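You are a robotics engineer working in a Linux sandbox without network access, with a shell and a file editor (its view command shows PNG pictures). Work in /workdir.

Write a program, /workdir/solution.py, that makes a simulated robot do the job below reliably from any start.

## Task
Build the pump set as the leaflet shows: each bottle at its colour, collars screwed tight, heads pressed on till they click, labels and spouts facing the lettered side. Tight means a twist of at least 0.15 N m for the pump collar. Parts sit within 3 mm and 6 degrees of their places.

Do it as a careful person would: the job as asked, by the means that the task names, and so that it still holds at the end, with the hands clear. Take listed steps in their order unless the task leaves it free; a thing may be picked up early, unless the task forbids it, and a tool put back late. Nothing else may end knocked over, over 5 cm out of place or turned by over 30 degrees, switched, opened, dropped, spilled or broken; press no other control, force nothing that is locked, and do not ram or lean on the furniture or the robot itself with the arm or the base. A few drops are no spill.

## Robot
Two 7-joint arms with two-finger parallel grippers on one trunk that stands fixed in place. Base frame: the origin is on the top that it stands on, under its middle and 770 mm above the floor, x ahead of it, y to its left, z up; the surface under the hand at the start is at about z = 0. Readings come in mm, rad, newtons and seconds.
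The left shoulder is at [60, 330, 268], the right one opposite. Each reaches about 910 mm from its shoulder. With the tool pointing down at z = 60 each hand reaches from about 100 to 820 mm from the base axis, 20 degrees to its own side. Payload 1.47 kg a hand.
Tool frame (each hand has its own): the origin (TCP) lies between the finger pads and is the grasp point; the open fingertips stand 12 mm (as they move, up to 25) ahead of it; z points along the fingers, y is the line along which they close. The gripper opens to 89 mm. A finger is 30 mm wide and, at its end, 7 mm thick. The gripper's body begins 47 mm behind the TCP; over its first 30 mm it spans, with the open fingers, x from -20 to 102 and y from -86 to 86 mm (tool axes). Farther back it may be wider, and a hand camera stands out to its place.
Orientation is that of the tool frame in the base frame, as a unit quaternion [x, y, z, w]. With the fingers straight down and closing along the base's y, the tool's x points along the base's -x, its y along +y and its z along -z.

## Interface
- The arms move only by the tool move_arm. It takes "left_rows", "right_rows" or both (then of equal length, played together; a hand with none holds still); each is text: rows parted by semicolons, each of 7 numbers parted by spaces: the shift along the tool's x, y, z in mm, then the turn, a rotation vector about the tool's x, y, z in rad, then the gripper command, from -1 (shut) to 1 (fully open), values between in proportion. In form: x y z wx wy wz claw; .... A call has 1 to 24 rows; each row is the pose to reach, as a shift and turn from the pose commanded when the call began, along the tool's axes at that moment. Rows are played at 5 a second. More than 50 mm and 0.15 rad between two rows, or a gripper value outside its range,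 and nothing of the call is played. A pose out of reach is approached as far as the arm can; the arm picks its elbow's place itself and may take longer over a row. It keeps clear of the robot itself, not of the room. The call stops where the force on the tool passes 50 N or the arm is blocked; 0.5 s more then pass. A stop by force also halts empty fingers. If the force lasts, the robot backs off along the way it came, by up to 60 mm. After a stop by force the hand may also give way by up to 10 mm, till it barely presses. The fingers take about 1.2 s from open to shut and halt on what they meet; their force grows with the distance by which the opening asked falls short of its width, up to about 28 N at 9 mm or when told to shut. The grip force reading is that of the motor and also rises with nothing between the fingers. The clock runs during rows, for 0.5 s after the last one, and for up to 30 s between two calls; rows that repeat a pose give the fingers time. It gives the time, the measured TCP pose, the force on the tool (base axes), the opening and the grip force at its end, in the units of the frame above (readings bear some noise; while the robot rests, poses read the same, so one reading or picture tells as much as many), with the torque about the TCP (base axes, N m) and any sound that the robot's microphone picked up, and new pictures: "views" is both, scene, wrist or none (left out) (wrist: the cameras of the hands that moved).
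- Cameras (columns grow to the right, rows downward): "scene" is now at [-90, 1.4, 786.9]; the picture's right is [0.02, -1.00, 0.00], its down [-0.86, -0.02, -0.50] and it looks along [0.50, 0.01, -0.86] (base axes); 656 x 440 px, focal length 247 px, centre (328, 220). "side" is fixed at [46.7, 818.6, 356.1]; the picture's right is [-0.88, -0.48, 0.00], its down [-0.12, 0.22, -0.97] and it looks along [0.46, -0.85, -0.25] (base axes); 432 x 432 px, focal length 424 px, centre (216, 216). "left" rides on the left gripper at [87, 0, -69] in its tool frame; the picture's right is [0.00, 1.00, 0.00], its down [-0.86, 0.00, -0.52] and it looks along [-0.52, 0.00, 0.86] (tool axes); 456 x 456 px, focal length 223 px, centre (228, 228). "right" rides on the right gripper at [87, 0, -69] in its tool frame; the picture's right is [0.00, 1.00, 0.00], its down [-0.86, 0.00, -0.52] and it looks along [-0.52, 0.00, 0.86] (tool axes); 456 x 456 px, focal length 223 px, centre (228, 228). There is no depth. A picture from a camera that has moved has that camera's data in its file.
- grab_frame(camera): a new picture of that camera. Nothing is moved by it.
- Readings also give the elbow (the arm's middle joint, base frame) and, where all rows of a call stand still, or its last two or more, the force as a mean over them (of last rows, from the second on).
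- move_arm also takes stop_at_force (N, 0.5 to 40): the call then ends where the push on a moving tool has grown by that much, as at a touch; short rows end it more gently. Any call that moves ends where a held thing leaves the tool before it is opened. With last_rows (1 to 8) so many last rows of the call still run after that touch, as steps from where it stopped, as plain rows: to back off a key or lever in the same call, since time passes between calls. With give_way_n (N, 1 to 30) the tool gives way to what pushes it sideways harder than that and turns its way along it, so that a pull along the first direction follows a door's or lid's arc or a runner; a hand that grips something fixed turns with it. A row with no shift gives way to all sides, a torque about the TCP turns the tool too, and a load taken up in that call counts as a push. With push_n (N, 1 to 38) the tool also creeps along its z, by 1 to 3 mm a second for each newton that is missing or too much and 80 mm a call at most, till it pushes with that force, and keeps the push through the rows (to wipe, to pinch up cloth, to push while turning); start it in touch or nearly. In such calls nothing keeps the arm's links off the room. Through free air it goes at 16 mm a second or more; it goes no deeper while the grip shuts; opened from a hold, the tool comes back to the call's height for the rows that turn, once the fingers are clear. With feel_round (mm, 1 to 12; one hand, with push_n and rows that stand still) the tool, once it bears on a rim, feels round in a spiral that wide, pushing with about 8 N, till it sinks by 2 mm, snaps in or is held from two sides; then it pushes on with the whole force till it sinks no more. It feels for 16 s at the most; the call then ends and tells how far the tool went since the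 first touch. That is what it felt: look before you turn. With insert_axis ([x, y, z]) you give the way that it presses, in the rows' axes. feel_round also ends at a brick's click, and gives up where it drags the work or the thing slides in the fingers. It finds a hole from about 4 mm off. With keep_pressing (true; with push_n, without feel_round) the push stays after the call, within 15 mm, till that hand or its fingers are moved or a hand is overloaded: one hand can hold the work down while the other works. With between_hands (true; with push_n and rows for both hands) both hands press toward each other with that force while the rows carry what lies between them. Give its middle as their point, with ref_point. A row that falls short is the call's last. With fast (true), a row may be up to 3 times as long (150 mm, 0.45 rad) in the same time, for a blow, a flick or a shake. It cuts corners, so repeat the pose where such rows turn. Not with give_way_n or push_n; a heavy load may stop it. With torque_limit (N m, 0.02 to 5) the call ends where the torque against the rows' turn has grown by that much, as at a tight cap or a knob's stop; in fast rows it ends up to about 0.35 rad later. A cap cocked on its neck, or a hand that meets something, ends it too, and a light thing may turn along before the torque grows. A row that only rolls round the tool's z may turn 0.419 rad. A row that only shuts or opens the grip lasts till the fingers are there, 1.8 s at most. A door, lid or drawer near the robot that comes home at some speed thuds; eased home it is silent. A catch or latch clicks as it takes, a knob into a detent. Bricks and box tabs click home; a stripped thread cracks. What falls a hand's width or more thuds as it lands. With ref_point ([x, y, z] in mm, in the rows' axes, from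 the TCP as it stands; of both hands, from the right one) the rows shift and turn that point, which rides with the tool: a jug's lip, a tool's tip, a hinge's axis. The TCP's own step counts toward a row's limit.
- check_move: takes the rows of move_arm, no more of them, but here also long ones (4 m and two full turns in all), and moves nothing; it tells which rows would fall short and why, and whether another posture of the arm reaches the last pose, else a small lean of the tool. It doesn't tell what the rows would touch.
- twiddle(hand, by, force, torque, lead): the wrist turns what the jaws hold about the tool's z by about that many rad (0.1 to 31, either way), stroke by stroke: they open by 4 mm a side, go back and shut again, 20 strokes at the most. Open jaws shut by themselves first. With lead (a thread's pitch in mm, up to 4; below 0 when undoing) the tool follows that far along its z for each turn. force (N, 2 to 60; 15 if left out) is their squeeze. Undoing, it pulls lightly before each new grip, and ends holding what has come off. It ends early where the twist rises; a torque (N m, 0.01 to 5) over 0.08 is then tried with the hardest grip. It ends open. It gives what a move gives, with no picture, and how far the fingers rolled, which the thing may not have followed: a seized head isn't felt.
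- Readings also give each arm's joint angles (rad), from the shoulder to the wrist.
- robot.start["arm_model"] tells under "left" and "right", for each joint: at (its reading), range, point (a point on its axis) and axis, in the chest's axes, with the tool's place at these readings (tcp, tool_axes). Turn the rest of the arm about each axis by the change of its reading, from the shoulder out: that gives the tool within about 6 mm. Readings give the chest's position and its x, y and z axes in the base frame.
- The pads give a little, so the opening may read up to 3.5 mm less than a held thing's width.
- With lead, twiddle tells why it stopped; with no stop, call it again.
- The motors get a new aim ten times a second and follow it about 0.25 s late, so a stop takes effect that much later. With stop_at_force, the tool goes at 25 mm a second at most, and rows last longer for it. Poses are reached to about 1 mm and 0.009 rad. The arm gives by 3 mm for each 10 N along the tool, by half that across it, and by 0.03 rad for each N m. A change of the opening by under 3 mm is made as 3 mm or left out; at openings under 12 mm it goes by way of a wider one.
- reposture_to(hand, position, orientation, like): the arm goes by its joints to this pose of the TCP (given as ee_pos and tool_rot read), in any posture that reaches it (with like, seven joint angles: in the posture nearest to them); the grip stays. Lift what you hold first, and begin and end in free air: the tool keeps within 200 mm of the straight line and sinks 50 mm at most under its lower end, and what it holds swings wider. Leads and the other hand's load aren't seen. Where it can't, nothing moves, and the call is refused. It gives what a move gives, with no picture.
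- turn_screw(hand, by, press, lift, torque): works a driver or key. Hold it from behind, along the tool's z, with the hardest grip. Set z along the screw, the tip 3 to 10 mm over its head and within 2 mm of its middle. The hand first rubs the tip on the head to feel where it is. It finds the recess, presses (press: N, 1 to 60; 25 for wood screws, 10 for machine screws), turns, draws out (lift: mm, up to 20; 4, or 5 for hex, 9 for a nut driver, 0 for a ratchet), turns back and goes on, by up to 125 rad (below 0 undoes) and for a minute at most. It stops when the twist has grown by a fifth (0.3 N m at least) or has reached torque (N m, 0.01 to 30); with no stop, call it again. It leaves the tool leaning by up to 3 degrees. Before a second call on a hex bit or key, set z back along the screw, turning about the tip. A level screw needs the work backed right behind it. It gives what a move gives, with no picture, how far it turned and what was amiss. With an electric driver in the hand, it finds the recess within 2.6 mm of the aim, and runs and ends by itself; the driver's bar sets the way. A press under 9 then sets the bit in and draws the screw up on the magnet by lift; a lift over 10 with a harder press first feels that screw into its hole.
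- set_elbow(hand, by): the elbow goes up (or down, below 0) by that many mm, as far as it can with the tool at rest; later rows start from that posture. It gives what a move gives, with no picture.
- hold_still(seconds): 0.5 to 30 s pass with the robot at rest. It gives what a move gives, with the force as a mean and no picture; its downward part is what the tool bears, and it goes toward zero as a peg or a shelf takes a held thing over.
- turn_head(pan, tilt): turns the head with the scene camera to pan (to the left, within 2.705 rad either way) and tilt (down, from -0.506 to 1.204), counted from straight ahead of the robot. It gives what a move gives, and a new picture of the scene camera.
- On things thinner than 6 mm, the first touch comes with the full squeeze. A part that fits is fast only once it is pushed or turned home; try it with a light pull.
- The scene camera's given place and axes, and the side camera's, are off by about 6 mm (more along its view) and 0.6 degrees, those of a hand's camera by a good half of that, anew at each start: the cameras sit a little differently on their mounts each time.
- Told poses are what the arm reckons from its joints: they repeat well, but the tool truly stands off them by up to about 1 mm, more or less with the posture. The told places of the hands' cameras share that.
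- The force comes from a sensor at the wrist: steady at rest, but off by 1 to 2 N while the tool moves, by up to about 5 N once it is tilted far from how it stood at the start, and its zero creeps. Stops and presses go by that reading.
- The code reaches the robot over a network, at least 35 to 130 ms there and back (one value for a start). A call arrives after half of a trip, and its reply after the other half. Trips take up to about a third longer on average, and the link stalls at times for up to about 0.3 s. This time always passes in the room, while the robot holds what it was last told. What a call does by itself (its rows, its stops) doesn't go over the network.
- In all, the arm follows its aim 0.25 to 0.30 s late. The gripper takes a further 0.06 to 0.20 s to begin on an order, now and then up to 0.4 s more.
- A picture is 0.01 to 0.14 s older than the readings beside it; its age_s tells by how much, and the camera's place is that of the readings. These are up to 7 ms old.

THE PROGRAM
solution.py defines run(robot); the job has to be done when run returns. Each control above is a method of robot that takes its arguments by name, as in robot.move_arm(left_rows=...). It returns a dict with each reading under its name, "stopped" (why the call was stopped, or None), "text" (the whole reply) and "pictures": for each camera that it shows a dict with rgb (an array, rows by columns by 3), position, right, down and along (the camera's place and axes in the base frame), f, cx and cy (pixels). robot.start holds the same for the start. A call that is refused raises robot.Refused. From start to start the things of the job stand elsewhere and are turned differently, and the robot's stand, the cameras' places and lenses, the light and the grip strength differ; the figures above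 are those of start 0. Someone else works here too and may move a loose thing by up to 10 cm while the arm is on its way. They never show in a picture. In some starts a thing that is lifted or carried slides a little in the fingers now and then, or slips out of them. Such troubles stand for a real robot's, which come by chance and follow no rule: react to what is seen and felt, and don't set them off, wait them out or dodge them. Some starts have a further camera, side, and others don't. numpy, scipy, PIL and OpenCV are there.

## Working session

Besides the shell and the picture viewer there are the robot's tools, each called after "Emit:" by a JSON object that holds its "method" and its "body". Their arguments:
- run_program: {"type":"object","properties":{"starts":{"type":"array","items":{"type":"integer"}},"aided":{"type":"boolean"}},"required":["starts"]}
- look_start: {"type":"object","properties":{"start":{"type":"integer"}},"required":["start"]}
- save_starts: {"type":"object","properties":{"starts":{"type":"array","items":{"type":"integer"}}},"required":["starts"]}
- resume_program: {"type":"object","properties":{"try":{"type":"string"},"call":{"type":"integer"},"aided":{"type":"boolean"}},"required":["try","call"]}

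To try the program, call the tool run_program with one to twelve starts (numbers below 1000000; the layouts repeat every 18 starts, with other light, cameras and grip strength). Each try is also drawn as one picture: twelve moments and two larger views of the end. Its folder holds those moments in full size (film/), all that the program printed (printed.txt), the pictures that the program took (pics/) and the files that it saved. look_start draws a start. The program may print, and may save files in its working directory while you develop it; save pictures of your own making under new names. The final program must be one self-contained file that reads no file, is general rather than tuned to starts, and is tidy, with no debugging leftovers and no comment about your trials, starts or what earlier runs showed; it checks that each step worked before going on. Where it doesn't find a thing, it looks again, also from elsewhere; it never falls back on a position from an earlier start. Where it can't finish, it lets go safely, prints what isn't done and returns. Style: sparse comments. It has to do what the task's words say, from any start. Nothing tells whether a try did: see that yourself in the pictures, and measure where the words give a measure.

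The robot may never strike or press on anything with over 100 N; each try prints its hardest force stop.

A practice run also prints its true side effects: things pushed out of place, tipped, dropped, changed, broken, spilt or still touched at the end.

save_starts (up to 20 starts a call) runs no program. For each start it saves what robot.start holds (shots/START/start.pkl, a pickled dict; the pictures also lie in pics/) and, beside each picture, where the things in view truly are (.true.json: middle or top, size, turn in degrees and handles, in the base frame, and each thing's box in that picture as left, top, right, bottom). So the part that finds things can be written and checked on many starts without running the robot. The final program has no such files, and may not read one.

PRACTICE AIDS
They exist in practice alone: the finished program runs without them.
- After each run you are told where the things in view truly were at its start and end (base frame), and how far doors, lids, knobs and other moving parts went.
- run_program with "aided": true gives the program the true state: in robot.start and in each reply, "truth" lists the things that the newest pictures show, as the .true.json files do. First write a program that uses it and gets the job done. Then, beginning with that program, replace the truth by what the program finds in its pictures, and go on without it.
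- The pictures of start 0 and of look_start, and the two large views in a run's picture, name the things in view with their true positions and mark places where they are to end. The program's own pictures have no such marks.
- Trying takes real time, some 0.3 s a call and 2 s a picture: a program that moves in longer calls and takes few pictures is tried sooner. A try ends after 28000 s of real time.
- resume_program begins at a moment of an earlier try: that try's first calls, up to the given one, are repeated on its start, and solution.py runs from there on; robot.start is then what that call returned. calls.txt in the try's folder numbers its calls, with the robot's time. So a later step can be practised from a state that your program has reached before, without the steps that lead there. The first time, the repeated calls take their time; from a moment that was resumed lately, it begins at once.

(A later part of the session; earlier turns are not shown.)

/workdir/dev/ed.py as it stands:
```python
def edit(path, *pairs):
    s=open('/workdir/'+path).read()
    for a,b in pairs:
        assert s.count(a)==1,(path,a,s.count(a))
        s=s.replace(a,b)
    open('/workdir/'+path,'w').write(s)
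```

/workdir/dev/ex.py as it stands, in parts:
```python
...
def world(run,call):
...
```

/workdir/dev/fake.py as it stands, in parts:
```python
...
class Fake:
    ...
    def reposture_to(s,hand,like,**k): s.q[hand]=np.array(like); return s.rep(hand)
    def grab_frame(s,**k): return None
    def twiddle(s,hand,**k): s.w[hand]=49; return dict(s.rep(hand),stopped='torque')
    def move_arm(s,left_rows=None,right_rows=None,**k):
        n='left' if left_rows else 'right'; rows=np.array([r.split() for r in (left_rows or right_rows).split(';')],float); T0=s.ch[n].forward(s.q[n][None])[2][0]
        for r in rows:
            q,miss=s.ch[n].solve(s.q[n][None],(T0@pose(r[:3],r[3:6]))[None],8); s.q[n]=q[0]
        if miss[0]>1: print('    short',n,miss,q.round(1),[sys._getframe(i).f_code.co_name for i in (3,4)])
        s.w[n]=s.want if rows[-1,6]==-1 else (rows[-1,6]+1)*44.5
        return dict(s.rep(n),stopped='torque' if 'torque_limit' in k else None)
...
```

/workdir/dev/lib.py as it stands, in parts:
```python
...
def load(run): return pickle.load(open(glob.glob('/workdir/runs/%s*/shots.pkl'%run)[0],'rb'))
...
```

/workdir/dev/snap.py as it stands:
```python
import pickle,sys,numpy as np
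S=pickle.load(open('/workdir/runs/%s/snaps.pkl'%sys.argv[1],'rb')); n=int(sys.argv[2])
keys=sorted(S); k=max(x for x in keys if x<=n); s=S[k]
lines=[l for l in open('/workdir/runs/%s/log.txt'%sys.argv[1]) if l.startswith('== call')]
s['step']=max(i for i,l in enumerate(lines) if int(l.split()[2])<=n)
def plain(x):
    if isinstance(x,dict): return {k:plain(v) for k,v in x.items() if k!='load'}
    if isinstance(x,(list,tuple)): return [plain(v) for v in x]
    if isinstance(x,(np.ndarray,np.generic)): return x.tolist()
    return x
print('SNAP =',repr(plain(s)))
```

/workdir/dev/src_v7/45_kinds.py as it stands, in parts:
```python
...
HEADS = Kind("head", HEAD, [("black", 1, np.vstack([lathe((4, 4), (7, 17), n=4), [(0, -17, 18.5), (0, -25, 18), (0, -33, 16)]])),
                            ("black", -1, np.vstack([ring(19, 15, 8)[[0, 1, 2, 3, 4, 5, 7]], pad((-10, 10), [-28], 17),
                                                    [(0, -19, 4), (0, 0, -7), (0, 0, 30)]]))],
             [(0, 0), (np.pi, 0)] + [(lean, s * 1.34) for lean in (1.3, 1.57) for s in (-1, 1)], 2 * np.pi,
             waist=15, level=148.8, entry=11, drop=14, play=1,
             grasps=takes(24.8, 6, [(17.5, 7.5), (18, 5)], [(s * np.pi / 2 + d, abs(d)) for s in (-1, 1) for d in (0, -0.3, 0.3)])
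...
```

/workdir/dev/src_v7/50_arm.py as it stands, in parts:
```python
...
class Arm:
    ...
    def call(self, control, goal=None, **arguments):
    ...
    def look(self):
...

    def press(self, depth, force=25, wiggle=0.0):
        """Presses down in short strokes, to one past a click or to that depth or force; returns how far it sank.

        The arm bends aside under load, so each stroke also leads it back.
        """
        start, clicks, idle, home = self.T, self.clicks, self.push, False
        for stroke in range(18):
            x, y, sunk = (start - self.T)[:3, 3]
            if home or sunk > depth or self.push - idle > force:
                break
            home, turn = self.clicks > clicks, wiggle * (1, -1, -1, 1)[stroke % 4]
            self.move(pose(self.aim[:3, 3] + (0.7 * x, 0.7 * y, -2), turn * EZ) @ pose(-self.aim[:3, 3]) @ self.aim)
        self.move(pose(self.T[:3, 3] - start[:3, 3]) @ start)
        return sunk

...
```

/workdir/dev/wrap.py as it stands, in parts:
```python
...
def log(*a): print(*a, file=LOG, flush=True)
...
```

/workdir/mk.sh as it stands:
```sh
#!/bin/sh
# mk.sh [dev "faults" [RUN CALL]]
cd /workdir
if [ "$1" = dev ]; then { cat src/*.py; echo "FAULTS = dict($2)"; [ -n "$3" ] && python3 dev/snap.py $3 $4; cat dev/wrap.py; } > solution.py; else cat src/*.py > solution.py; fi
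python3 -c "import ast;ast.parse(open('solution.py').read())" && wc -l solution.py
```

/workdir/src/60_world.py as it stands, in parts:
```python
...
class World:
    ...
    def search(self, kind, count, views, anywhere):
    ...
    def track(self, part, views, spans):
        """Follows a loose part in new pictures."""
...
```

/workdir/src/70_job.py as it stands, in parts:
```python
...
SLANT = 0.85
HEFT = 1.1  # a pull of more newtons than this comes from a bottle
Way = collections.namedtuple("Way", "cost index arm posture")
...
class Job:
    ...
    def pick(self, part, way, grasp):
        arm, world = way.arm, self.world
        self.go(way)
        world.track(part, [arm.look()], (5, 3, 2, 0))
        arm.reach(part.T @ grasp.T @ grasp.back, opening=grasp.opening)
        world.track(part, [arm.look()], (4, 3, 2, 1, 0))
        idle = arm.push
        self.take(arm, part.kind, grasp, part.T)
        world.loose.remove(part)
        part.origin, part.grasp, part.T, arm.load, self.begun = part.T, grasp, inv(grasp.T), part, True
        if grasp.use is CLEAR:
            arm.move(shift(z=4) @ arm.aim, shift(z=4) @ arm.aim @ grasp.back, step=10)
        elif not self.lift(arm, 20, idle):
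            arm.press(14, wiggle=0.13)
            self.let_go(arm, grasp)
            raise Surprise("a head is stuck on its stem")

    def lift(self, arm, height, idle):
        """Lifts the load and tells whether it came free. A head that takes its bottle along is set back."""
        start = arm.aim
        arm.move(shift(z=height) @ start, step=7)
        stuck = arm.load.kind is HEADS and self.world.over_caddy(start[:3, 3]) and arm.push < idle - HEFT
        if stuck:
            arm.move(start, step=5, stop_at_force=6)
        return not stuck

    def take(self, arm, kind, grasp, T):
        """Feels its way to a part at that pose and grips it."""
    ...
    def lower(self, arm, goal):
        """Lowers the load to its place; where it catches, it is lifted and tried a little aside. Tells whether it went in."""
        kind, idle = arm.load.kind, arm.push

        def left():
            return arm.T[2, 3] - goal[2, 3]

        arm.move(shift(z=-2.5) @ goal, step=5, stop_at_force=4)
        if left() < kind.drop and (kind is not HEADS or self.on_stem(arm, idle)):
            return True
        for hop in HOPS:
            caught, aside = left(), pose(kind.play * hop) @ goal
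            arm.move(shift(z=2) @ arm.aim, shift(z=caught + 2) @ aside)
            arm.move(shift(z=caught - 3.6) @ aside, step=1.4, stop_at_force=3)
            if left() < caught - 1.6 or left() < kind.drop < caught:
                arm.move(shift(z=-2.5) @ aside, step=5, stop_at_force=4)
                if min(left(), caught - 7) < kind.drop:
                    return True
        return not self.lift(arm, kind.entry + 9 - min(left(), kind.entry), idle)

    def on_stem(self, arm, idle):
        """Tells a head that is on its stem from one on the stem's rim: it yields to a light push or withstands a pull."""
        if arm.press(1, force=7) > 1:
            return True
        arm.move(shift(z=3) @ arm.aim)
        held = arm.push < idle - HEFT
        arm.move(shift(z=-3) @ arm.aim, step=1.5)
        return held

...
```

```bash
cd /workdir; cat > solution.py <<'EOF'
def run(robot):
    claw = -1
    def mv(z, n=1, **k):
        r = robot.move_arm(right_rows=';'.join('0 0 %.2f 0 0 0 -1' % (-z * (i + 1) / n) for i in range(n)), **k)
        h = [robot.hold_still(seconds=s)['right_wrist_force'][2] for s in (0.5, 1, 2)]
        print('move %5.1f z %.1f t %.0f single %.2f means' % (z, r['right_ee_pos'][2], r['t'], r['right_wrist_force'][2]), h)
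    for z in (3, -3, 3, -3, 10, -10, 30, -30, 3, -3):
        mv(z)
    mv(-22.5, 5, stop_at_force=4)
    mv(-3, 2)
    for z in (6, -3, 3, -3, 3, 10, -10, -3, 3):
        mv(z)
EOF
python3 - <<'EOF'
import glob,re
out=[]
for f in sorted(glob.glob('/workdir/runs/04[678]_*/log.txt')+glob.glob('/workdir/runs/050_*/log.txt')):
    L=[l for l in open(f) if l.startswith('  #') and ' shot ' not in l]
    for i,l in enumerate(L):
        if 'reach<insert<install<fit_head' in l and 'lower<' in L[i+1]:
            z=lambda s:float(re.search(r'p\[[^,]*,[^,]*, ([^\]]*)\]',s).group(1))
            n=0
            while 'let_go' not in L[i+1+n] and 'rise' not in L[i+1+n]: n+=1
            seg=L[i+1:i+1+n]
            out.append((round(z(L[i+1])-z(l)+20,1), sum(' move lower<' in s for s in seg)//2, sum(' move on_stem' in s for s in seg)//2, any('snap' in s for s in seg), f.split('/')[3]))
import collections
print(len(out)); print(sorted(collections.Counter(round(o[0]) for o in out).items()))
for o in sorted(out):
    if o[1] or o[2] or not o[3] or o[0]>8: print(o)
EOF
```

```text
82
[(5, 2), (6, 4), (7, 25), (8, 33), (9, 13), (10, 2), (12, 2), (13, 1)]
(6.4, 18, 1, False, '050_start112')
(6.7, 18, 1, False, '050_start112')
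(8.1, 0, 0, True, '047_start213')
(8.1, 0, 0, True, '047_start215')
(8.1, 0, 0, True, '047_start224')
(8.2, 0, 0, True, '047_start226')
(8.2, 0, 0, True, '048_start239')
(8.2, 0, 0, True, '050_start114')
(8.2, 0, 0, True, '050_start115')
(8.3, 0, 0, True, '047_start225')
(8.3, 0, 0, True, '048_start237')
(8.3, 0, 0, True, '050_start113')
(8.4, 0, 0, True, '047_start224')
(8.4, 0, 0, True, '047_start224')
(8.5, 0, 0, True, '047_start213')
(8.6, 0, 0, True, '046_start205')
(8.6, 0, 0, True, '047_start226')
(8.6, 0, 0, True, '048_start233')
(8.6, 0, 0, True, '048_start238')
(8.6, 0, 0, True, '050_start112')
(8.7, 0, 0, True, '046_start205')
(8.8, 0, 0, True, '050_start108')
(8.8, 0, 0, True, '050_start115')
(8.9, 0, 0, True, '048_start235')
(9.0, 0, 0, True, '048_start233')
(9.2, 0, 0, True, '048_start235')
(9.2, 0, 0, True, '050_start111')
(9.4, 2, 1, True, '050_start114')
(9.6, 0, 0, True, '048_start233')
(9.6, 0, 0, True, '048_start236')
(11.6, 5, 1, True, '047_start227')
(12.3, 0, 0, True, '048_start236')
(12.7, 0, 0, True, '050_start109')
```

Emit:
{"method": "resume_program", "body": {"try": "050_start112", "call": 422}}

```text
start 112: the program ran to its end; ended at 869 s after 84 calls; force stops 0; side effects: pump head is still touched; picture: runs/051_start112/film.png
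truly, at the start (base frame, mm): pump caddy middle [352.0, 43.0, 20.0], turned 120.0 degrees; teal pump bottle middle [349.0, 281.0, 64.0], turned 2.0 degrees; dip tube pump middle [468.0, -162.0, 81.0], turned -89.0 degrees; purple pump bottle middle [448.0, 267.0, 64.0], turned -90.0 degrees; dip tube pump middle [470.0, -224.0, 81.0], turned -89.0 degrees; orange pump bottle middle [261.0, 327.0, 64.0], turned -81.0 degrees; dip tube pump middle [471.0, -286.0, 81.0], turned -89.0 degrees; pump collar middle [394.0, -160.0, 18.0], turned -134.0 degrees; pump head middle [277.0, -164.0, 19.0], turned -89.0 degrees; pump collar middle [367.0, -237.0, 18.0], turned -62.0 degrees; pump head middle [240.0, -258.0, 8.0], turned -45.0 degrees; pump collar middle [386.0, -288.0, 18.0], turned -89.0 degrees; pump head middle [284.0, -302.0, 19.0], turned -18.0 degrees; pump parts rack middle [380.0, -226.0, 56.0], turned -89.0 degrees; leaflet middle [637.0, -43.0, 133.0], turned -92.0 degrees; bottle board middle [325.0, 301.0, 4.0], turned -90.0 degrees
truly, at the end (base frame, mm): pump caddy middle [352.0, 43.0, 20.0], turned 120.0 degrees; teal pump bottle middle [390.0, -21.0, 73.0], turned 120.0 degrees; dip tube pump middle [390.0, -21.0, 98.0], turned -91.0 degrees; purple pump bottle middle [352.0, 43.0, 68.0], turned 122.0 degrees; dip tube pump middle [352.0, 43.0, 93.0], turned -26.0 degrees; orange pump bottle middle [314.0, 107.0, 68.0], turned 121.0 degrees; dip tube pump middle [315.0, 107.0, 93.0], turned -93.0 degrees; pump collar middle [314.0, 107.0, 120.0], turned -79.0 degrees; pump head middle [565.0, 319.0, 9.0], turned 59.0 degrees; pump collar middle [352.0, 43.0, 120.0], turned 27.0 degrees; pump head middle [240.0, -258.0, 8.0], turned -45.0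 degrees; pump collar middle [390.0, -20.0, 125.0], turned 76.0 degrees; pump head middle [402.0, -13.0, 171.0], turned 121.0 degrees; pump parts rack middle [380.0, -226.0, 56.0], turned -89.0 degrees; leaflet middle [637.0, -43.0, 133.0], turned -92.0 degrees; bottle board middle [325.0, 301.0, 4.0], turned -90.0 degrees
truly, parts that move: sand satin eyeshadow palette lid turns from 0 (shut) to 115 (open) degrees: -0 at the start, -0 to -0 on the way, -0 at the end
move   3.0 z 209.9 t 741 single 0.60 means [0.5, 0.4, 0.6]
move  -3.0 z 206.3 t 747 single 0.50 means [0.5, 0.5, 0.4]
move   3.0 z 209.7 t 753 single 0.50 means [0.5, 0.5, 0.5]
move  -3.0 z 205.8 t 759 single 0.50 means [0.4, 0.4, 0.5]
move  10.0 z 216.6 t 765 single 0.50 means [0.4, 0.5, 0.5]
move -10.0 z 205.8 t 771 single 0.50 means [0.5, 0.5, 0.6]
move  30.0 z 235.4 t 777 single 0.00 means [0.6, 0.5, 0.6]
move -30.0 z 206.1 t 783 single 0.10 means [0.5, 0.5, 0.6]
move   3.0 z 209.8 t 790 single 0.70 means [0.6, 0.7, 0.6]
move  -3.0 z 206.5 t 796 single 0.70 means [0.8, 0.8, 0.7]
move -22.5 z 194.3 t 802 single -0.10 means [-0.1, -0.2, -0.1]
move  -3.0 z 192.7 t 809 single 2.90 means [3.5, 3.5, 3.4]
move   6.0 z 197.2 t 815 single -0.30 means [-0.2, -0.3, -0.3]
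move  -3.0 z 194.2 t 821 single -0.30 means [-0.4, -0.4, -0.3]
move   3.0 z 196.8 t 827 single -0.30 means [-0.2, -0.3, -0.1]
move  -3.0 z 194.1 t 833 single -0.20 means [-0.2, -0.1, -0.2]
move   3.0 z 197.3 t 839 single -0.40 means [-0.5, -0.5, -0.3]
move  10.0 z 207.7 t 845 single 0.20 means [0.0, 0.0, 0.0]
move -10.0 z 197.7 t 851 single 0.00 means [0.0, -0.1, 0.0]
move  -3.0 z 194.8 t 857 single -0.10 means [-0.1, -0.1, 0.0]
move   3.0 z 197.5 t 864 single -0.20 means [-0.1, -0.1, 0.0]
```

```bash
cd /workdir/dev; python3 - <<'EOF'
from ed import edit
edit('src/50_arm.py',
('''    def press(self, depth, force=25, wiggle=0.0):
''','''    def weigh(self):
        """The upward force on the tool, as a mean at rest."""
        self.call("hold_still", self.aim, seconds=1)
        return self.push

    def press(self, depth, force=25, wiggle=0.0):
'''))
edit('src/70_job.py',
('HEFT = 1.1  # a pull of more newtons than this comes from a bottle','HEFT = 0.5  # half the weight of a bottle, in N'),
('''        idle = arm.push
        self.take(''','''        idle = arm.weigh()
        self.take('''),
('''and arm.push < idle - HEFT
        if stuck:''','''and arm.weigh() < idle - HEFT
        if stuck:'''),
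('''        kind, idle = arm.load.kind, arm.push
''','''        kind, idle = arm.load.kind, arm.weigh()
'''),
('''(kind is not HEADS or self.on_stem(arm, idle)):''','''(kind is not HEADS or left() < kind.drop / 2 or self.on_stem(arm, idle)):'''),
('''        held = arm.push < idle - HEFT
''','''        held = arm.weigh() < idle - HEFT
'''))
edit('dev/fake.py',("    def grab_frame(s,**k): return None\n","    def grab_frame(s,**k): return None\n    def hold_still(s,**k): return {'stopped':None,'text':''}\n"))
EOF
export OMP_NUM_THREADS=1 OPENBLAS_NUM_THREADS=1; (python3 fake.py 0,3,6 > f1.txt 2>&1 & python3 fake.py 9,13,16 > f2.txt 2>&1; wait); cat f1.txt f2.txt; grep "^\(0\|3\|6\|9\|13\|16\) " f_after.txt; grep "== call" ../runs/050_start112/log.txt | tail -7
```

```text
0 19s 242 tL0.7>0.1 pL0.1>0.5 oLg6.1>1.6>1.0 dR0.1>0.3 dR0.1>0.3 dR0.1>0.5 cR0.7>0.3 cR0.8>0.5 cR2.4>0.9 hL1.3>0.2 hL0.6>0.3 hRg5.5>1.5>0.6
3 16s 229 tL0.9>0.4 pL0.1>0.3 oL2.2>0.5 dR0.5>0.2 dR0.1>0.3 dR0.1>0.4 cR1.1>0.2 cR4.9>0.9 cR1.8>0.6 hR2.1>0.3 hL1.5>0.1 hR2.5>0.6
6 16s 238 tL1.2>0.3 pL0.2>0.2 oLg6.0>1.3>0.5 dR0.1>0.3 dR0.1>0.2 dR0.1>0.2 cR1.6>0.4 cR1.7>0.4 cR0.5>0.3 hR2.3>0.5 hR2.8>0.3 hR2.2>0.3
9 18s 247 tL0.2>0.4 pL0.1>0.2 oLg5.2>2.2>1.8 dR0.1>0.3 dR0.1>0.2 dR0.1>0.2 cR0.9>0.2 cR2.7>0.4 cR1.8>0.4 hR1.8>0.2 hRg5.8>2.9>0.7 hRg9.5>2.1>0.7
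    short left [13.60289072] [[ 0.6 -0.3  0.2  2.6 -3.  -0.8 -2.2]] ['roll', 'tighten']
13 19s 239 tL2.4>0.9 pL1.0>1.0 oL3.5>1.9 dL0.4>0.3 dL0.5>1.4 dL1.3>2.0 cR3.4>1.3 cL2.4>0.7 cR1.3>2.5 hR9.8>1.5 hR0.5>0.8 hR1.7>1.4
16 16s 213 tL0.1>0.2 pL0.3>0.3 oL1.9>0.7 dL0.6>0.3 dR0.5>0.7 dR0.1>0.4 cR0.0>1.4 cL1.2>0.5 cR8.5>1.0 hR0.1>1.7 hR0.1>0.6 hR1.0>0.4
0 248 tL0.7>0.1 pL0.1>0.5 oLg6.1>1.6>1.0 dR0.1>0.3 dR0.1>0.3 dR0.1>0.5 cR0.7>0.3 cR0.8>0.5 cR2.4>0.9 hL1.3>0.2 hL0.6>0.3 hRg5.5>1.5>0.6
3 235 tL0.9>0.4 pL0.1>0.3 oL2.2>0.5 dR0.5>0.2 dR0.1>0.3 dR0.1>0.4 cR1.1>0.2 cR4.9>0.9 cR1.8>0.6 hR2.1>0.3 hL1.5>0.1 hR2.5>0.6
6 244 tL1.2>0.3 pL0.2>0.2 oLg6.0>1.3>0.5 dR0.1>0.3 dR0.1>0.2 dR0.1>0.2 cR1.6>0.4 cR1.7>0.4 cR0.5>0.3 hR2.3>0.5 hR2.8>0.3 hR2.2>0.3
9 254 tL0.2>0.4 pL0.1>0.2 oLg5.2>2.2>1.8 dR0.1>0.3 dR0.1>0.2 dR0.1>0.2 cR0.9>0.2 cR2.7>0.4 cR1.8>0.4 hR1.8>0.2 hRg5.8>2.9>0.7 hRg9.5>2.1>0.7
13 245 tL2.4>0.9 pL1.0>1.0 oL3.5>1.9 dL0.4>0.3 dL0.5>1.4 dL1.3>2.0 cR3.4>1.3 cL2.4>0.7 cR1.3>2.5 hR9.8>1.5 hR0.5>0.8 hR1.7>1.4
16 219 tL0.1>0.2 pL0.3>0.3 oL1.9>0.7 dL0.6>0.3 dR0.5>0.7 dR0.1>0.4 cR0.0>1.4 cL1.2>0.5 cR8.5>1.0 hR0.1>1.7 hR0.1>0.6 hR1.0>0.4
== call 325 t 571 cpu 118 tighten [2]
== call 345 t 619 cpu 119 fit_head [0]
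== call 536 t 876 cpu 147 fit_head [1]
== call 683 t 1111 cpu 185 fit_head [2]
== call 743 t 1202 cpu 200 point_spout [0]
== call 748 t 1210 cpu 201 point_spout [1]
== call 751 t 1215 cpu 202 point_spout [2]
```

```bash
cd /workdir/dev; python3 - <<'EOF'
from ed import edit
edit('src/70_job.py',
('''        world.track(part, [arm.look()], (4, 3, 2, 1, 0))
        idle = arm.weigh()
''','''        idle = arm.weigh()
        world.track(part, [arm.look()], (4, 3, 2, 1, 0))
'''))
EOF
cd ..; sed -n 1,72p src/50_arm.py; ./mk.sh; awk 'length>130{print FILENAME": "FNR": "length}' solution.py; python3 - <<'EOF'
import ast,re,collections
s=open('/workdir/solution.py').read(); t=ast.parse(s)
names=[n.name for n in ast.walk(t) if isinstance(n,(ast.FunctionDef,ast.ClassDef))]+[x.id for n in t.body if isinstance(n,ast.Assign) for tg in n.targets for x in ast.walk(tg) if isinstance(x,ast.Name)]
c=collections.Counter(re.findall(r'\w+',s)); print([n for n in names if c[n]<2])
for f in ast.walk(t):
    if isinstance(f,ast.FunctionDef):
        st={x.id for x in ast.walk(f) if isinstance(x,ast.Name) and isinstance(x.ctx,ast.Store)}|{a.arg for a in f.args.args}
        ld={x.id for x in ast.walk(f) if isinstance(x,ast.Name) and isinstance(x.ctx,ast.Load)}
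        u=st-ld-{'_','self'}
        if u: print(f.name,u)
EOF
grep -n "#" solution.py
```

```text
# ---------------------------------------------------------------- arms

CRUISE = 200.0


class Setback(Exception):
    """A step that did not work out; it may be tried again."""


class Surprise(Setback):
    """Something isn't where it was thought to be; the table has to be looked over again."""


def turn_between(A, B):
    """The rotation vectors that turn each A into its B."""
    sine = np.cross(A, B, axis=1).sum(2) / 2
    size = np.maximum(np.linalg.norm(sine, axis=1), 1e-9)
    return sine * (np.arctan2(size, ((A * B).sum((1, 2)) - 1) / 2) / size)[:, None]


class Chain:
    """An arm's kinematics, for many postures at once."""

    def __init__(self, model, chest):
        self.at, (self.low, self.high) = np.array(model["at"]), np.array(model["range"]).T
        self.points, self.axes = np.array(model["point"]) + chest, unit(model["axis"])
        self.tool = frame(np.array(model["tcp"]) + chest, model["tool_axes"][2], model["tool_axes"][0])
        self.skew = [np.cross(np.eye(3), axis) for axis in self.axes]

    def forward(self, q):
        T = np.tile(np.eye(4), (len(q), 1, 1))
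        points, axes = np.zeros((2, len(q), 7, 3))
        for i, K in enumerate(self.skew):
            points[:, i] = T[:, :3, :3] @ self.points[i] + T[:, :3, 3]
            axes[:, i] = T[:, :3, :3] @ self.axes[i]
            a = (q[:, i] - self.at[i])[:, None, None]
            T[:, :3, :3] = T[:, :3, :3] @ (np.eye(3) + np.sin(a) * K + (1 - np.cos(a)) * (K @ K))
            T[:, :3, 3] = points[:, i] - T[:, :3, :3] @ self.points[i]
        return points, axes, T @ self.tool

    def solve(self, q, goal, rounds, tidy=0.0):
        """Postures near q that reach the goals, and by how much they miss. tidy lifts the elbow and eases the joints."""
        for left in range(rounds, -1, -1):
            points, axes, T = self.forward(q)
            turn = turn_between(T[:, :3, :3], goal[:, :3, :3])
            miss = np.hstack([(goal[:, :3, 3] - T[:, :3, 3]) / 300, turn])
            if not left:
                return q, 300 * np.linalg.norm(miss, axis=1)
            J = np.concatenate([np.cross(axes, T[:, None, :3, 3] - points) / 300, axes], 2)
            wish = np.zeros_like(q)
            if tidy and left > 4:
                wish[:, :3] = np.cross(axes[:, :3], points[:, 3:4] - points[:, :3])[..., 2] / 400
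                wish[:, 2] -= 0.25 * q[:, 2]
                wish += 1.5 * (np.maximum(self.low + 0.5 - q, 0) - np.maximum(q - self.high + 0.5, 0))
                wish *= tidy
            rest = miss - (wish[:, None] @ J)[:, 0]
            step = wish + (J @ np.linalg.solve(J.transpose(0, 2, 1) @ J + 1e-3 * np.eye(6), rest[..., None]))[..., 0]
            step /= np.maximum(np.abs(step).max(1, keepdims=True) / 0.4, 1)
            q = np.clip(q + step, self.low + 0.02, self.high - 0.02)

    def margin(self, q):
        return np.minimum(q - self.low, self.high - q).min(-1)


@functools.lru_cache(None)
def hand_skin(width):
    backs = finger_backs(width)
    return np.vstack([skin(finger_pads(width) + backs[::3], 4), skin(backs[1::3] + backs[2::3] + PALM + LENS, 10)])


1982 solution.py
['run']
20:# ---------------------------------------------------------------- geometry
153:# ---------------------------------------------------------------- shapes
155:# Weights on the outward slope of red, green, blue and warmth at an outline.
201:# Each part has its z along its axis and its label or spout toward -y.
234:# The arms stay within these bounds: walls ahead and to the sides, and a wall shelf on brackets to the right.
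242:# ---------------------------------------------------------------- fitting shapes to pictures
455:# ---------------------------------------------------------------- finding things
662:# ---------------------------------------------------------------- the parts
784:# ---------------------------------------------------------------- arms
886:        self.aim = self.T  # the commanded pose, which rows count from
1153:# ---------------------------------------------------------------- what is where
1214:        self.refuted = []  # kinds and places where a closer look found nothing to take
1363:            best.support = 0.0  # a bare neck has much the same outline
1387:# ---------------------------------------------------------------- the job
1389:# Where each hand looks the table over from: x, y and the bearing of its camera in degrees.
1394:HEFT = 0.5  # half the weight of a bottle, in N
1422:    # ------------------------------------------------------------ getting there
1492:    # ------------------------------------------------------------ looking
1566:    # ------------------------------------------------------------ fetching
1738:    # ------------------------------------------------------------ building
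1943:            except (Setback, self.robot.Refused, ValueError) as setback:  # ValueError: a fit with nothing to go by
```

```bash
cd /workdir; cp -r src dev/src_v8; ./mk.sh dev "drop=2, after=4, p=0.3, spout=1"
```

```text
2128 solution.py
```

Emit:
{"method": "run_program", "body": {"starts": [112,116,117,118,119,120,121,122,124], "aided": true}}

```text
start 112: the program ran to its end; ended at 1002 s after 606 calls; force stops 0; side effects: none; picture: runs/052_start112/film.png
truly, at the start (base frame, mm): pump caddy middle [352.0, 43.0, 20.0], turned 120.0 degrees; teal pump bottle middle [349.0, 281.0, 64.0], turned 2.0 degrees; dip tube pump middle [468.0, -162.0, 81.0], turned -89.0 degrees; purple pump bottle middle [448.0, 267.0, 64.0], turned -90.0 degrees; dip tube pump middle [470.0, -224.0, 81.0], turned -89.0 degrees; orange pump bottle middle [261.0, 327.0, 64.0], turned -81.0 degrees; dip tube pump middle [471.0, -286.0, 81.0], turned -89.0 degrees; pump collar middle [394.0, -160.0, 18.0], turned -134.0 degrees; pump head middle [277.0, -164.0, 19.0], turned -89.0 degrees; pump collar middle [367.0, -237.0, 18.0], turned -62.0 degrees; pump head middle [240.0, -258.0, 8.0], turned -45.0 degrees; pump collar middle [386.0, -288.0, 18.0], turned -89.0 degrees; pump head middle [284.0, -302.0, 19.0], turned -18.0 degrees; pump parts rack middle [380.0, -226.0, 56.0], turned -89.0 degrees; leaflet middle [637.0, -43.0, 133.0], turned -92.0 degrees; bottle board middle [325.0, 301.0, 4.0], turned -90.0 degrees
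truly, at the end (base frame, mm): pump caddy middle [352.0, 43.0, 20.0], turned 120.0 degrees; teal pump bottle middle [389.0, -20.0, 68.0], turned 121.0 degrees; dip tube pump middle [390.0, -20.0, 93.0], turned -88.0 degrees; purple pump bottle middle [352.0, 44.0, 68.0], turned 119.0 degrees; dip tube pump middle [352.0, 44.0, 93.0], turned -6.0 degrees; orange pump bottle middle [314.0, 107.0, 68.0], turned 122.0 degrees; dip tube pump middle [315.0, 107.0, 93.0], turned -28.0 degrees; pump collar middle [314.0, 107.0, 120.0], turned -111.0 degrees; pump head middle [402.0, -13.0, 160.0], turned 121.0 degrees; pump collar middle [352.0, 44.0, 120.0], turned -106.0 degrees; pump head middle [326.0, 114.0, 160.0], turned 121.0 degrees; pump collar middle [389.0, -20.0, 120.0], turned -72.0 degrees; pump head middle [363.0, 51.0, 160.0], turned 121.0 degrees; sand satin eyeshadow palette lid middle [265.0, -684.0, 205.0], turned to -0.0 degrees (shut 0.0, open 115.0); hair roller middle [250.0, -604.0, 133.0], turned -180.0 degrees; sand satin eyeshadow palette middle [265.0, -684.0, 197.0], turned -90.0 degrees
truly, parts that move: sand satin eyeshadow palette lid turns from 0 (shut) to 115 (open) degrees: -0 at the start, -0 to -0 on the way, -0 at the end
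** drop pump [ 470. -224.  326.]
[293] the pump slipped from the fingers
** drop pump [ 472. -225.  325.]
[381] the pump slipped from the fingers
[875] the head lies awkwardly
The pump set is built.

start 116: the program ran to its end; ended at 995 s after 605 calls; force stops 0; side effects: none; picture: runs/052_start116/film.png
truly, at the start (base frame, mm): pump caddy middle [351.0, 2.0, 20.0], turned -179.0 degrees; teal pump bottle middle [367.0, 290.0, 64.0], turned -82.0 degrees; dip tube pump middle [465.0, -160.0, 81.0], turned -101.0 degrees; purple pump bottle middle [516.0, 370.0, 62.0], turned 49.0 degrees; dip tube pump middle [453.0, -221.0, 81.0], turned -101.0 degrees; orange pump bottle middle [239.0, 334.0, 64.0], turned -120.0 degrees; dip tube pump middle [440.0, -281.0, 81.0], turned -101.0 degrees; pump collar middle [412.0, -116.0, 18.0], turned 164.0 degrees; pump head middle [260.0, -113.0, 19.0], turned -110.0 degrees; pump collar middle [369.0, -204.0, 18.0], turned -101.0 degrees; pump head middle [283.0, -186.0, 19.0], turned -101.0 degrees; pump collar middle [387.0, -268.0, 18.0], turned 12.0 degrees; pump head middle [223.0, -238.0, 19.0], turned -59.0 degrees; pump parts rack middle [365.0, -203.0, 56.0], turned -101.0 degrees; leaflet middle [674.0, 182.0, 133.0], turned -86.0 degrees; hair roller middle [350.0, -554.0, 133.0], turned 180.0 degrees
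truly, at the end (base frame, mm): pump caddy middle [351.0, 2.0, 20.0], turned -179.0 degrees; teal pump bottle middle [426.0, 3.0, 68.0], turned -178.0 degrees; dip tube pump middle [426.0, 3.0, 93.0], turned -59.0 degrees; purple pump bottle middle [352.0, 1.0, 68.0], turned -179.0 degrees; dip tube pump middle [352.0, 1.0, 93.0], turned -86.0 degrees; orange pump bottle middle [278.0, 0.0, 68.0], turned -179.0 degrees; dip tube pump middle [277.0, 0.0, 93.0], turned 23.0 degrees; pump collar middle [352.0, 1.0, 120.0], turned -93.0 degrees; pump head middle [352.0, 15.0, 161.0], turned -179.0 degrees; pump collar middle [426.0, 3.0, 120.0], turned -174.0 degrees; pump head middle [426.0, 17.0, 160.0], turned -179.0 degrees; pump collar middle [278.0, 0.0, 120.0], turned -86.0 degrees; pump head middle [277.0, 14.0, 161.0], turned -178.0 degrees; sand satin eyeshadow palette lid middle [265.0, -634.0, 205.0], turned to -0.0 degrees (shut 0.0, open 115.0); sand satin eyeshadow palette middle [265.0, -634.0, 197.0], turned -90.0 degrees; hair roller middle [250.0, -554.0, 133.0], turned 180.0 degrees
truly, parts that move: sand satin eyeshadow palette lid turns from 0 (shut) to 115 (open) degrees: -0 at the start, -0 to -0 on the way, -0 at the end
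** drop pump [ 440. -281.  161.]
[363] the pump has turned in the fingers
[608] the caddy has moved
The pump set is built.

start 117: the program ran to its end; ended at 1168 s after 696 calls; force stops 0; side effects: none; picture: runs/052_start117/film.png
truly, at the start (base frame, mm): pump caddy middle [329.0, -22.0, 20.0], turned -140.0 degrees; teal pump bottle middle [362.0, 249.0, 64.0], turned 41.0 degrees; dip tube pump middle [457.0, -241.0, 81.0], turned -89.0 degrees; purple pump bottle middle [490.0, 273.0, 64.0], turned -122.0 degrees; dip tube pump middle [457.0, -303.0, 81.0], turned -89.0 degrees; orange pump bottle middle [173.0, 156.0, 24.0], turned 20.0 degrees; dip tube pump middle [458.0, -365.0, 81.0], turned -89.0 degrees; pump collar middle [381.0, -229.0, 18.0], turned 88.0 degrees; pump head middle [283.0, -243.0, 19.0], turned -89.0 degrees; pump collar middle [385.0, -342.0, 18.0], turned 84.0 degrees; pump head middle [270.0, -148.0, 11.0], turned -137.0 degrees; pump collar middle [405.0, -396.0, 18.0], turned -171.0 degrees; pump head middle [263.0, -452.0, 9.0], turned -5.0 degrees; leaflet middle [684.0, 18.0, 133.0], turned -101.0 degrees; pump parts rack middle [367.0, -304.0, 56.0], turned -89.0 degrees; hair roller middle [350.0, -654.0, 133.0], turned -180.0 degrees
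truly, at the end (base frame, mm): pump caddy middle [328.0, -21.0, 20.0], turned -141.0 degrees; teal pump bottle middle [386.0, 25.0, 68.0], turned -141.0 degrees; dip tube pump middle [386.0, 24.0, 93.0], turned -22.0 degrees; purple pump bottle middle [328.0, -21.0, 68.0], turned -140.0 degrees; dip tube pump middle [328.0, -21.0, 93.0], turned -20.0 degrees; orange pump bottle middle [270.0, -69.0, 68.0], turned -141.0 degrees; dip tube pump middle [270.0, -69.0, 93.0], turned -79.0 degrees; pump collar middle [386.0, 25.0, 120.0], turned 52.0 degrees; pump head middle [319.0, -10.0, 160.0], turned -140.0 degrees; pump collar middle [270.0, -69.0, 120.0], turned 78.0 degrees; pump head middle [262.0, -59.0, 160.0], turned -139.0 degrees; pump collar middle [328.0, -21.0, 120.0], turned -76.0 degrees; pump head middle [377.0, 35.0, 161.0], turned -141.0 degrees; hair roller middle [250.0, -654.0, 133.0], turned -180.0 degrees; hair roller middle [300.0, -654.0, 133.0], turned -180.0 degrees; hair roller middle [350.0, -654.0, 133.0], turned -180.0 degrees
truly, parts that move: sand satin eyeshadow palette lid turns from 0 (shut) to 115 (open) degrees: -0 at the start, -0 to -0 on the way, -0 at the end
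** drop collar [384.  26. 230.]
[396] the collar slipped from the fingers
[653] the collar has moved
[758] the collar lies awkwardly
** askew [np.float64(1.0)]
[935] the head sits crooked in the fingers
The pump set is built.

start 118: the program ran to its end; ended at 1113 s after 673 calls; force stops 0; side effects: none; picture: runs/052_start118/film.png
truly, at the start (base frame, mm): pump caddy middle [339.0, 101.0, 20.0], turned 67.0 degrees; teal pump bottle middle [333.0, 368.0, 64.0], turned 86.0 degrees; dip tube pump middle [455.0, -138.0, 81.0], turned -90.0 degrees; purple pump bottle middle [475.0, 324.0, 64.0], turned -57.0 degrees; dip tube pump middle [455.0, -200.0, 81.0], turned -90.0 degrees; orange pump bottle middle [229.0, 385.0, 64.0], turned -14.0 degrees; dip tube pump middle [455.0, -262.0, 81.0], turned -90.0 degrees; pump collar middle [363.0, -86.0, 15.0], turned 45.0 degrees; pump head middle [255.0, -103.0, 19.0], turned 179.0 degrees; pump collar middle [390.0, -182.0, 18.0], turned -2.0 degrees; pump head middle [253.0, -189.0, 19.0], turned 117.0 degrees; pump collar middle [399.0, -269.0, 18.0], turned -11.0 degrees; pump head middle [196.0, -335.0, 11.0], turned 39.0 degrees; leaflet middle [659.0, 160.0, 133.0], turned -94.0 degrees; pump parts rack middle [365.0, -200.0, 56.0], turned -90.0 degrees; bottle board middle [349.0, 350.0, 4.0], turned -93.0 degrees
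truly, at the end (base frame, mm): pump caddy middle [339.0, 101.0, 20.0], turned 67.0 degrees; teal pump bottle middle [310.0, 33.0, 68.0], turned 67.0 degrees; dip tube pump middle [310.0, 32.0, 93.0], turned -143.0 degrees; purple pump bottle middle [339.0, 101.0, 68.0], turned 66.0 degrees; dip tube pump middle [339.0, 101.0, 93.0], turned -83.0 degrees; orange pump bottle middle [369.0, 170.0, 68.0], turned 66.0 degrees; dip tube pump middle [369.0, 169.0, 93.0], turned -57.0 degrees; pump collar middle [369.0, 170.0, 120.0], turned 115.0 degrees; pump head middle [382.0, 164.0, 160.0], turned 67.0 degrees; pump collar middle [310.0, 33.0, 120.0], turned -34.0 degrees; pump head middle [323.0, 27.0, 160.0], turned 66.0 degrees; pump collar middle [339.0, 101.0, 120.0], turned -47.0 degrees; pump head middle [352.0, 95.0, 160.0], turned 65.0 degrees; sand satin eyeshadow palette lid middle [265.0, -634.0, 205.0], turned to -0.0 degrees (shut 0.0, open 115.0); sand satin eyeshadow palette middle [265.0, -634.0, 197.0], turned -90.0 degrees; hair roller middle [250.0, -554.0, 133.0], turned -180.0 degrees
truly, parts that move: sand satin eyeshadow palette lid turns from 0 (shut) to 115 (open) degrees: -0 at the start, -0 to -0 on the way, -0 at the end
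** drop pump [369. 169. 260.]
[339] the pump slipped from the fingers
** drop collar [309.  34. 199.]
[453] the collar slipped from the fingers
[910] no head is in sight
[986] the head wasn't taken
** askew [np.float64(0.15)]
The pump set is built.

start 119: the program ran to its end; ended at 1413 s after 844 calls; force stops 0; side effects: none; picture: runs/052_start119/film.png
truly, at the start (base frame, mm): pump caddy middle [312.0, 114.0, 20.0], turned 178.0 degrees; teal pump bottle middle [385.0, 341.0, 64.0], turned 167.0 degrees; dip tube pump middle [475.0, -146.0, 81.0], turned -90.0 degrees; purple pump bottle middle [487.0, 293.0, 64.0], turned 35.0 degrees; dip tube pump middle [475.0, -208.0, 81.0], turned -90.0 degrees; orange pump bottle middle [273.0, 276.0, 64.0], turned -27.0 degrees; dip tube pump middle [476.0, -270.0, 81.0], turned -90.0 degrees; pump collar middle [403.0, -110.0, 18.0], turned -122.0 degrees; pump head middle [236.0, -115.0, 8.0], turned -124.0 degrees; pump collar middle [429.0, -215.0, 18.0], turned 119.0 degrees; pump head middle [275.0, -180.0, 19.0], turned 76.0 degrees; pump collar middle [340.0, -267.0, 18.0], turned 3.0 degrees; pump head middle [273.0, -314.0, 19.0], turned 81.0 degrees; leaflet middle [669.0, 166.0, 133.0], turned -80.0 degrees; pump parts rack middle [385.0, -208.0, 56.0], turned -90.0 degrees; bottle board middle [360.0, 317.0, 4.0], turned -90.0 degrees
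truly, at the end (base frame, mm): pump caddy middle [312.0, 114.0, 20.0], turned 178.0 degrees; teal pump bottle middle [386.0, 112.0, 68.0], turned 178.0 degrees; dip tube pump middle [386.0, 113.0, 93.0], turned -38.0 degrees; purple pump bottle middle [312.0, 114.0, 68.0], turned 178.0 degrees; dip tube pump middle [313.0, 114.0, 93.0], turned -32.0 degrees; orange pump bottle middle [238.0, 117.0, 68.0], turned 179.0 degrees; dip tube pump middle [239.0, 117.0, 93.0], turned -34.0 degrees; pump collar middle [238.0, 117.0, 120.0], turned 160.0 degrees; pump head middle [386.0, 126.0, 160.0], turned 178.0 degrees; pump collar middle [312.0, 114.0, 120.0], turned -163.0 degrees; pump head middle [239.0, 131.0, 160.0], turned 178.0 degrees; pump collar middle [386.0, 112.0, 120.0], turned 42.0 degrees; pump head middle [313.0, 128.0, 160.0], turned 178.0 degrees; sand satin eyeshadow palette lid middle [265.0, -634.0, 205.0], turned to -0.0 degrees (shut 0.0, open 115.0); sand satin eyeshadow palette middle [265.0, -634.0, 197.0], turned -90.0 degrees; hair roller middle [250.0, -554.0, 133.0], turned 180.0 degrees
truly, parts that move: sand satin eyeshadow palette lid turns from 0 (shut) to 115 (open) degrees: -0 at the start, -0 to -0 on the way, -0 at the end
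** drop collar [239. 119. 199.]
[574] the collar slipped from the fingers
[764] the head lies awkwardly
** askew [np.float64(2.5)]
[810] the head can't be brought to its place as it is held
** drop head [229.  -1. 235.]
[850] the head slipped from the fingers
[1033] the head isn't in its place
The pump set is built.

start 120: the program ran to its end; ended at 912 s after 567 calls; force stops 0; side effects: none; picture: runs/052_start120/film.png
truly, at the start (base frame, mm): pump caddy middle [342.0, 122.0, 20.0], turned -74.0 degrees; teal pump bottle middle [322.0, 362.0, 64.0], turned 58.0 degrees; dip tube pump middle [440.0, -147.0, 81.0], turned -93.0 degrees; purple pump bottle middle [414.0, 369.0, 64.0], turned -70.0 degrees; dip tube pump middle [436.0, -209.0, 81.0], turned -93.0 degrees; orange pump bottle middle [221.0, 298.0, 64.0], turned -107.0 degrees; dip tube pump middle [433.0, -271.0, 81.0], turned -93.0 degrees; pump collar middle [367.0, -111.0, 18.0], turned 126.0 degrees; pump head middle [308.0, -99.0, 19.0], turned -166.0 degrees; pump collar middle [335.0, -196.0, 18.0], turned -160.0 degrees; pump head middle [247.0, -238.0, 19.0], turned 48.0 degrees; pump collar middle [348.0, -266.0, 18.0], turned -93.0 degrees; pump head middle [254.0, -337.0, 8.0], turned 7.0 degrees; pump parts rack middle [347.0, -204.0, 56.0], turned -93.0 degrees; hair roller middle [350.0, -554.0, 133.0], turned 180.0 degrees; hair roller middle [300.0, -554.0, 133.0], turned 180.0 degrees
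truly, at the end (base frame, mm): pump caddy middle [342.0, 122.0, 20.0], turned -74.0 degrees; teal pump bottle middle [322.0, 194.0, 68.0], turned -74.0 degrees; dip tube pump middle [322.0, 194.0, 93.0], turned -133.0 degrees; purple pump bottle middle [342.0, 123.0, 68.0], turned -73.0 degrees; dip tube pump middle [342.0, 123.0, 93.0], turned -102.0 degrees; orange pump bottle middle [363.0, 51.0, 68.0], turned -74.0 degrees; dip tube pump middle [363.0, 51.0, 93.0], turned -14.0 degrees; pump collar middle [342.0, 123.0, 120.0], turned 135.0 degrees; pump head middle [329.0, 119.0, 160.0], turned -74.0 degrees; pump collar middle [322.0, 194.0, 120.0], turned -98.0 degrees; pump head middle [309.0, 190.0, 160.0], turned -74.0 degrees; pump collar middle [363.0, 51.0, 120.0], turned -98.0 degrees; pump head middle [350.0, 47.0, 160.0], turned -74.0 degrees; sand satin eyeshadow palette lid middle [265.0, -634.0, 205.0], turned to -0.0 degrees (shut 0.0, open 115.0); sand satin eyeshadow palette middle [265.0, -634.0, 197.0], turned -90.0 degrees; hair roller middle [250.0, -554.0, 133.0], turned 180.0 degrees
truly, parts that move: sand satin eyeshadow palette lid turns from 0 (shut) to 115 (open) degrees: -0 at the start, -0 to -0 on the way, -0 at the end
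** drop collar [ 348. -266.  230.]
[525] the collar slipped from the fingers
[805] the head lies awkwardly
The pump set is built.

start 121: the program ran to its end; ended at 1146 s after 692 calls; force stops 0; side effects: none; picture: runs/052_start121/film.png
truly, at the start (base frame, mm): pump caddy middle [260.0, 206.0, 20.0], turned -159.0 degrees; teal pump bottle middle [262.0, 363.0, 64.0], turned 141.0 degrees; dip tube pump middle [312.0, -79.0, 81.0], turned -90.0 degrees; purple pump bottle middle [342.0, 378.0, 64.0], turned -137.0 degrees; dip tube pump middle [312.0, -141.0, 81.0], turned -90.0 degrees; orange pump bottle middle [166.0, 426.0, 64.0], turned -99.0 degrees; dip tube pump middle [312.0, -203.0, 81.0], turned -90.0 degrees; pump collar middle [239.0, -31.0, 16.0], turned -142.0 degrees; pump head middle [166.0, -30.0, 19.0], turned -180.0 degrees; pump collar middle [182.0, -188.0, 18.0], turned -179.0 degrees; pump head middle [130.0, -123.0, 19.0], turned -33.0 degrees; pump collar middle [250.0, -229.0, 18.0], turned 148.0 degrees; pump head middle [172.0, -238.0, 19.0], turned 81.0 degrees; leaflet middle [560.0, 155.0, 133.0], turned -92.0 degrees; pump parts rack middle [222.0, -141.0, 56.0], turned -90.0 degrees; bottle board middle [264.0, 392.0, 4.0], turned -87.0 degrees
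truly, at the end (base frame, mm): pump caddy middle [260.0, 206.0, 20.0], turned -159.0 degrees; teal pump bottle middle [329.0, 234.0, 68.0], turned -159.0 degrees; dip tube pump middle [329.0, 233.0, 93.0], turned -13.0 degrees; purple pump bottle middle [260.0, 206.0, 68.0], turned -161.0 degrees; dip tube pump middle [260.0, 205.0, 93.0], turned -41.0 degrees; orange pump bottle middle [191.0, 179.0, 68.0], turned -159.0 degrees; dip tube pump middle [191.0, 179.0, 93.0], turned -153.0 degrees; pump collar middle [191.0, 179.0, 120.0], turned -89.0 degrees; pump head middle [255.0, 218.0, 161.0], turned -160.0 degrees; pump collar middle [329.0, 234.0, 120.0], turned 47.0 degrees; pump head middle [324.0, 246.0, 161.0], turned -158.0 degrees; pump collar middle [260.0, 206.0, 120.0], turned -93.0 degrees; pump head middle [186.0, 191.0, 160.0], turned -159.0 degrees; striped box lid middle [205.0, -665.0, 377.0], turned -115.0 degrees; striped box middle [205.0, -665.0, 325.0], turned -115.0 degrees; sand satin eyeshadow palette lid middle [165.0, -584.0, 205.0], turned to -0.0 degrees (shut 0.0, open 115.0)
truly, parts that move: sand satin eyeshadow palette lid turns from 0 (shut) to 115 (open) degrees: -0 at the start, -0 to -0 on the way, -0 at the end; white drawer unit top drawer slides from 0 (shut) to 250 (open) mm: -0 at the start, -0 to -0 on the way, -0 at the end
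[320] the pump slipped from the fingers
** drop pump [ 312. -202.  325.]
[413] the pump slipped from the fingers
[852] the head wasn't taken
** askew [np.float64(2.5)]
[1039] the head lies awkwardly
The pump set is built.

start 122: the program ran to its end; ended at 1120 s after 687 calls; force stops 0; side effects: none; picture: runs/052_start122/film.png
truly, at the start (base frame, mm): pump caddy middle [323.0, 21.0, 20.0], turned -143.0 degrees; teal pump bottle middle [367.0, 185.0, 64.0], turned 130.0 degrees; dip tube pump middle [460.0, -261.0, 81.0], turned -108.0 degrees; purple pump bottle middle [458.0, 202.0, 64.0], turned 108.0 degrees; dip tube pump middle [441.0, -320.0, 81.0], turned -108.0 degrees; orange pump bottle middle [279.0, 329.0, 24.0], turned -28.0 degrees; dip tube pump middle [422.0, -379.0, 81.0], turned -108.0 degrees; pump collar middle [351.0, -196.0, 18.0], turned 70.0 degrees; pump head middle [280.0, -195.0, 19.0], turned -10.0 degrees; pump collar middle [360.0, -294.0, 18.0], turned -108.0 degrees; pump head middle [213.0, -251.0, 10.0], turned -116.0 degrees; pump collar middle [335.0, -368.0, 18.0], turned -111.0 degrees; pump head middle [249.0, -347.0, 19.0], turned -13.0 degrees; sand satin eyeshadow palette lid middle [265.0, -734.0, 205.0], turned to -0.0 degrees (shut 0.0, open 115.0); striped box lid middle [305.0, -815.0, 377.0], turned -115.0 degrees; sand satin eyeshadow palette middle [265.0, -734.0, 197.0], turned -90.0 degrees
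truly, at the end (base frame, mm): pump caddy middle [323.0, 21.0, 20.0], turned -143.0 degrees; teal pump bottle middle [383.0, 65.0, 68.0], turned -143.0 degrees; dip tube pump middle [384.0, 66.0, 93.0], turned -52.0 degrees; purple pump bottle middle [323.0, 21.0, 68.0], turned -143.0 degrees; dip tube pump middle [322.0, 21.0, 93.0], turned -82.0 degrees; orange pump bottle middle [264.0, -23.0, 68.0], turned -142.0 degrees; dip tube pump middle [263.0, -23.0, 93.0], turned -106.0 degrees; pump collar middle [323.0, 21.0, 120.0], turned 56.0 degrees; pump head middle [255.0, -12.0, 160.0], turned -143.0 degrees; pump collar middle [383.0, 65.0, 120.0], turned -139.0 degrees; pump head middle [314.0, 32.0, 161.0], turned -144.0 degrees; pump collar middle [264.0, -23.0, 120.0], turned 6.0 degrees; pump head middle [375.0, 77.0, 160.0], turned -143.0 degrees; hair roller middle [250.0, -654.0, 133.0], turned -180.0 degrees; hair roller middle [300.0, -654.0, 133.0], turned -180.0 degrees; sand satin eyeshadow palette lid middle [265.0, -734.0, 205.0], turned to -0.0 degrees (shut 0.0, open 115.0)
truly, parts that move: sand satin eyeshadow palette lid turns from 0 (shut) to 115 (open) degrees: -0 at the start, -0 to -0 on the way, -0 at the end
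** drop pump [ 421. -379.  326.]
[362] the pump slipped from the fingers
[475] the collar wasn't taken
** drop collar [322.  20. 231.]
[646] the collar slipped from the fingers
[1002] no head is in sight
The pump set is built.

start 124: the program ran to its end; ended at 1122 s after 647 calls; force stops 0; side effects: none; picture: runs/052_start124/film.png
truly, at the start (base frame, mm): pump caddy middle [309.0, 163.0, 20.0], turned -122.0 degrees; teal pump bottle middle [403.0, 434.0, 64.0], turned -45.0 degrees; dip tube pump middle [486.0, -64.0, 81.0], turned -90.0 degrees; purple pump bottle middle [471.0, 321.0, 61.0], turned -133.0 degrees; dip tube pump middle [486.0, -126.0, 81.0], turned -90.0 degrees; orange pump bottle middle [258.0, 357.0, 64.0], turned 164.0 degrees; dip tube pump middle [485.0, -188.0, 81.0], turned -90.0 degrees; pump collar middle [379.0, -45.0, 18.0], turned 103.0 degrees; pump head middle [298.0, -47.0, 19.0], turned 25.0 degrees; pump collar middle [427.0, -130.0, 18.0], turned -138.0 degrees; pump head middle [312.0, -124.0, 19.0], turned -90.0 degrees; pump collar middle [429.0, -238.0, 16.0], turned 103.0 degrees; pump head middle [325.0, -211.0, 19.0], turned 159.0 degrees; pump parts rack middle [396.0, -125.0, 56.0], turned -90.0 degrees; leaflet middle [669.0, 209.0, 133.0], turned -89.0 degrees; bottle board middle [354.0, 398.0, 4.0], turned -93.0 degrees
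truly, at the end (base frame, mm): pump caddy middle [309.0, 163.0, 20.0], turned -122.0 degrees; teal pump bottle middle [348.0, 226.0, 68.0], turned -119.0 degrees; dip tube pump middle [348.0, 226.0, 93.0], turned -179.0 degrees; purple pump bottle middle [309.0, 164.0, 68.0], turned -122.0 degrees; dip tube pump middle [308.0, 164.0, 93.0], turned -7.0 degrees; orange pump bottle middle [270.0, 100.0, 68.0], turned -121.0 degrees; dip tube pump middle [270.0, 100.0, 93.0], turned -161.0 degrees; pump collar middle [348.0, 226.0, 120.0], turned -151.0 degrees; pump head middle [258.0, 107.0, 160.0], turned -121.0 degrees; pump collar middle [309.0, 164.0, 120.0], turned -47.0 degrees; pump head middle [336.0, 233.0, 161.0], turned -122.0 degrees; pump collar middle [270.0, 100.0, 120.0], turned 108.0 degrees; pump head middle [296.0, 171.0, 161.0], turned -122.0 degrees; sand satin eyeshadow palette lid middle [265.0, -584.0, 205.0], turned to -0.0 degrees (shut 0.0, open 115.0); sand satin eyeshadow palette middle [265.0, -584.0, 197.0], turned -90.0 degrees; striped box lid middle [305.0, -665.0, 377.0], turned -115.0 degrees
truly, parts that move: sand satin eyeshadow palette lid turns from 0 (shut) to 115 (open) degrees: -0 at the start, -0 to -0 on the way, -0 at the end
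** drop pump [ 487. -188.  325.]
[335] the pump slipped from the fingers
** drop collar [310. 162. 230.]
[582] the collar slipped from the fingers
[775] the collar lies awkwardly
[790] the collar isn't where it was seen
** askew [np.float64(-1.0)]
The pump set is built.
```

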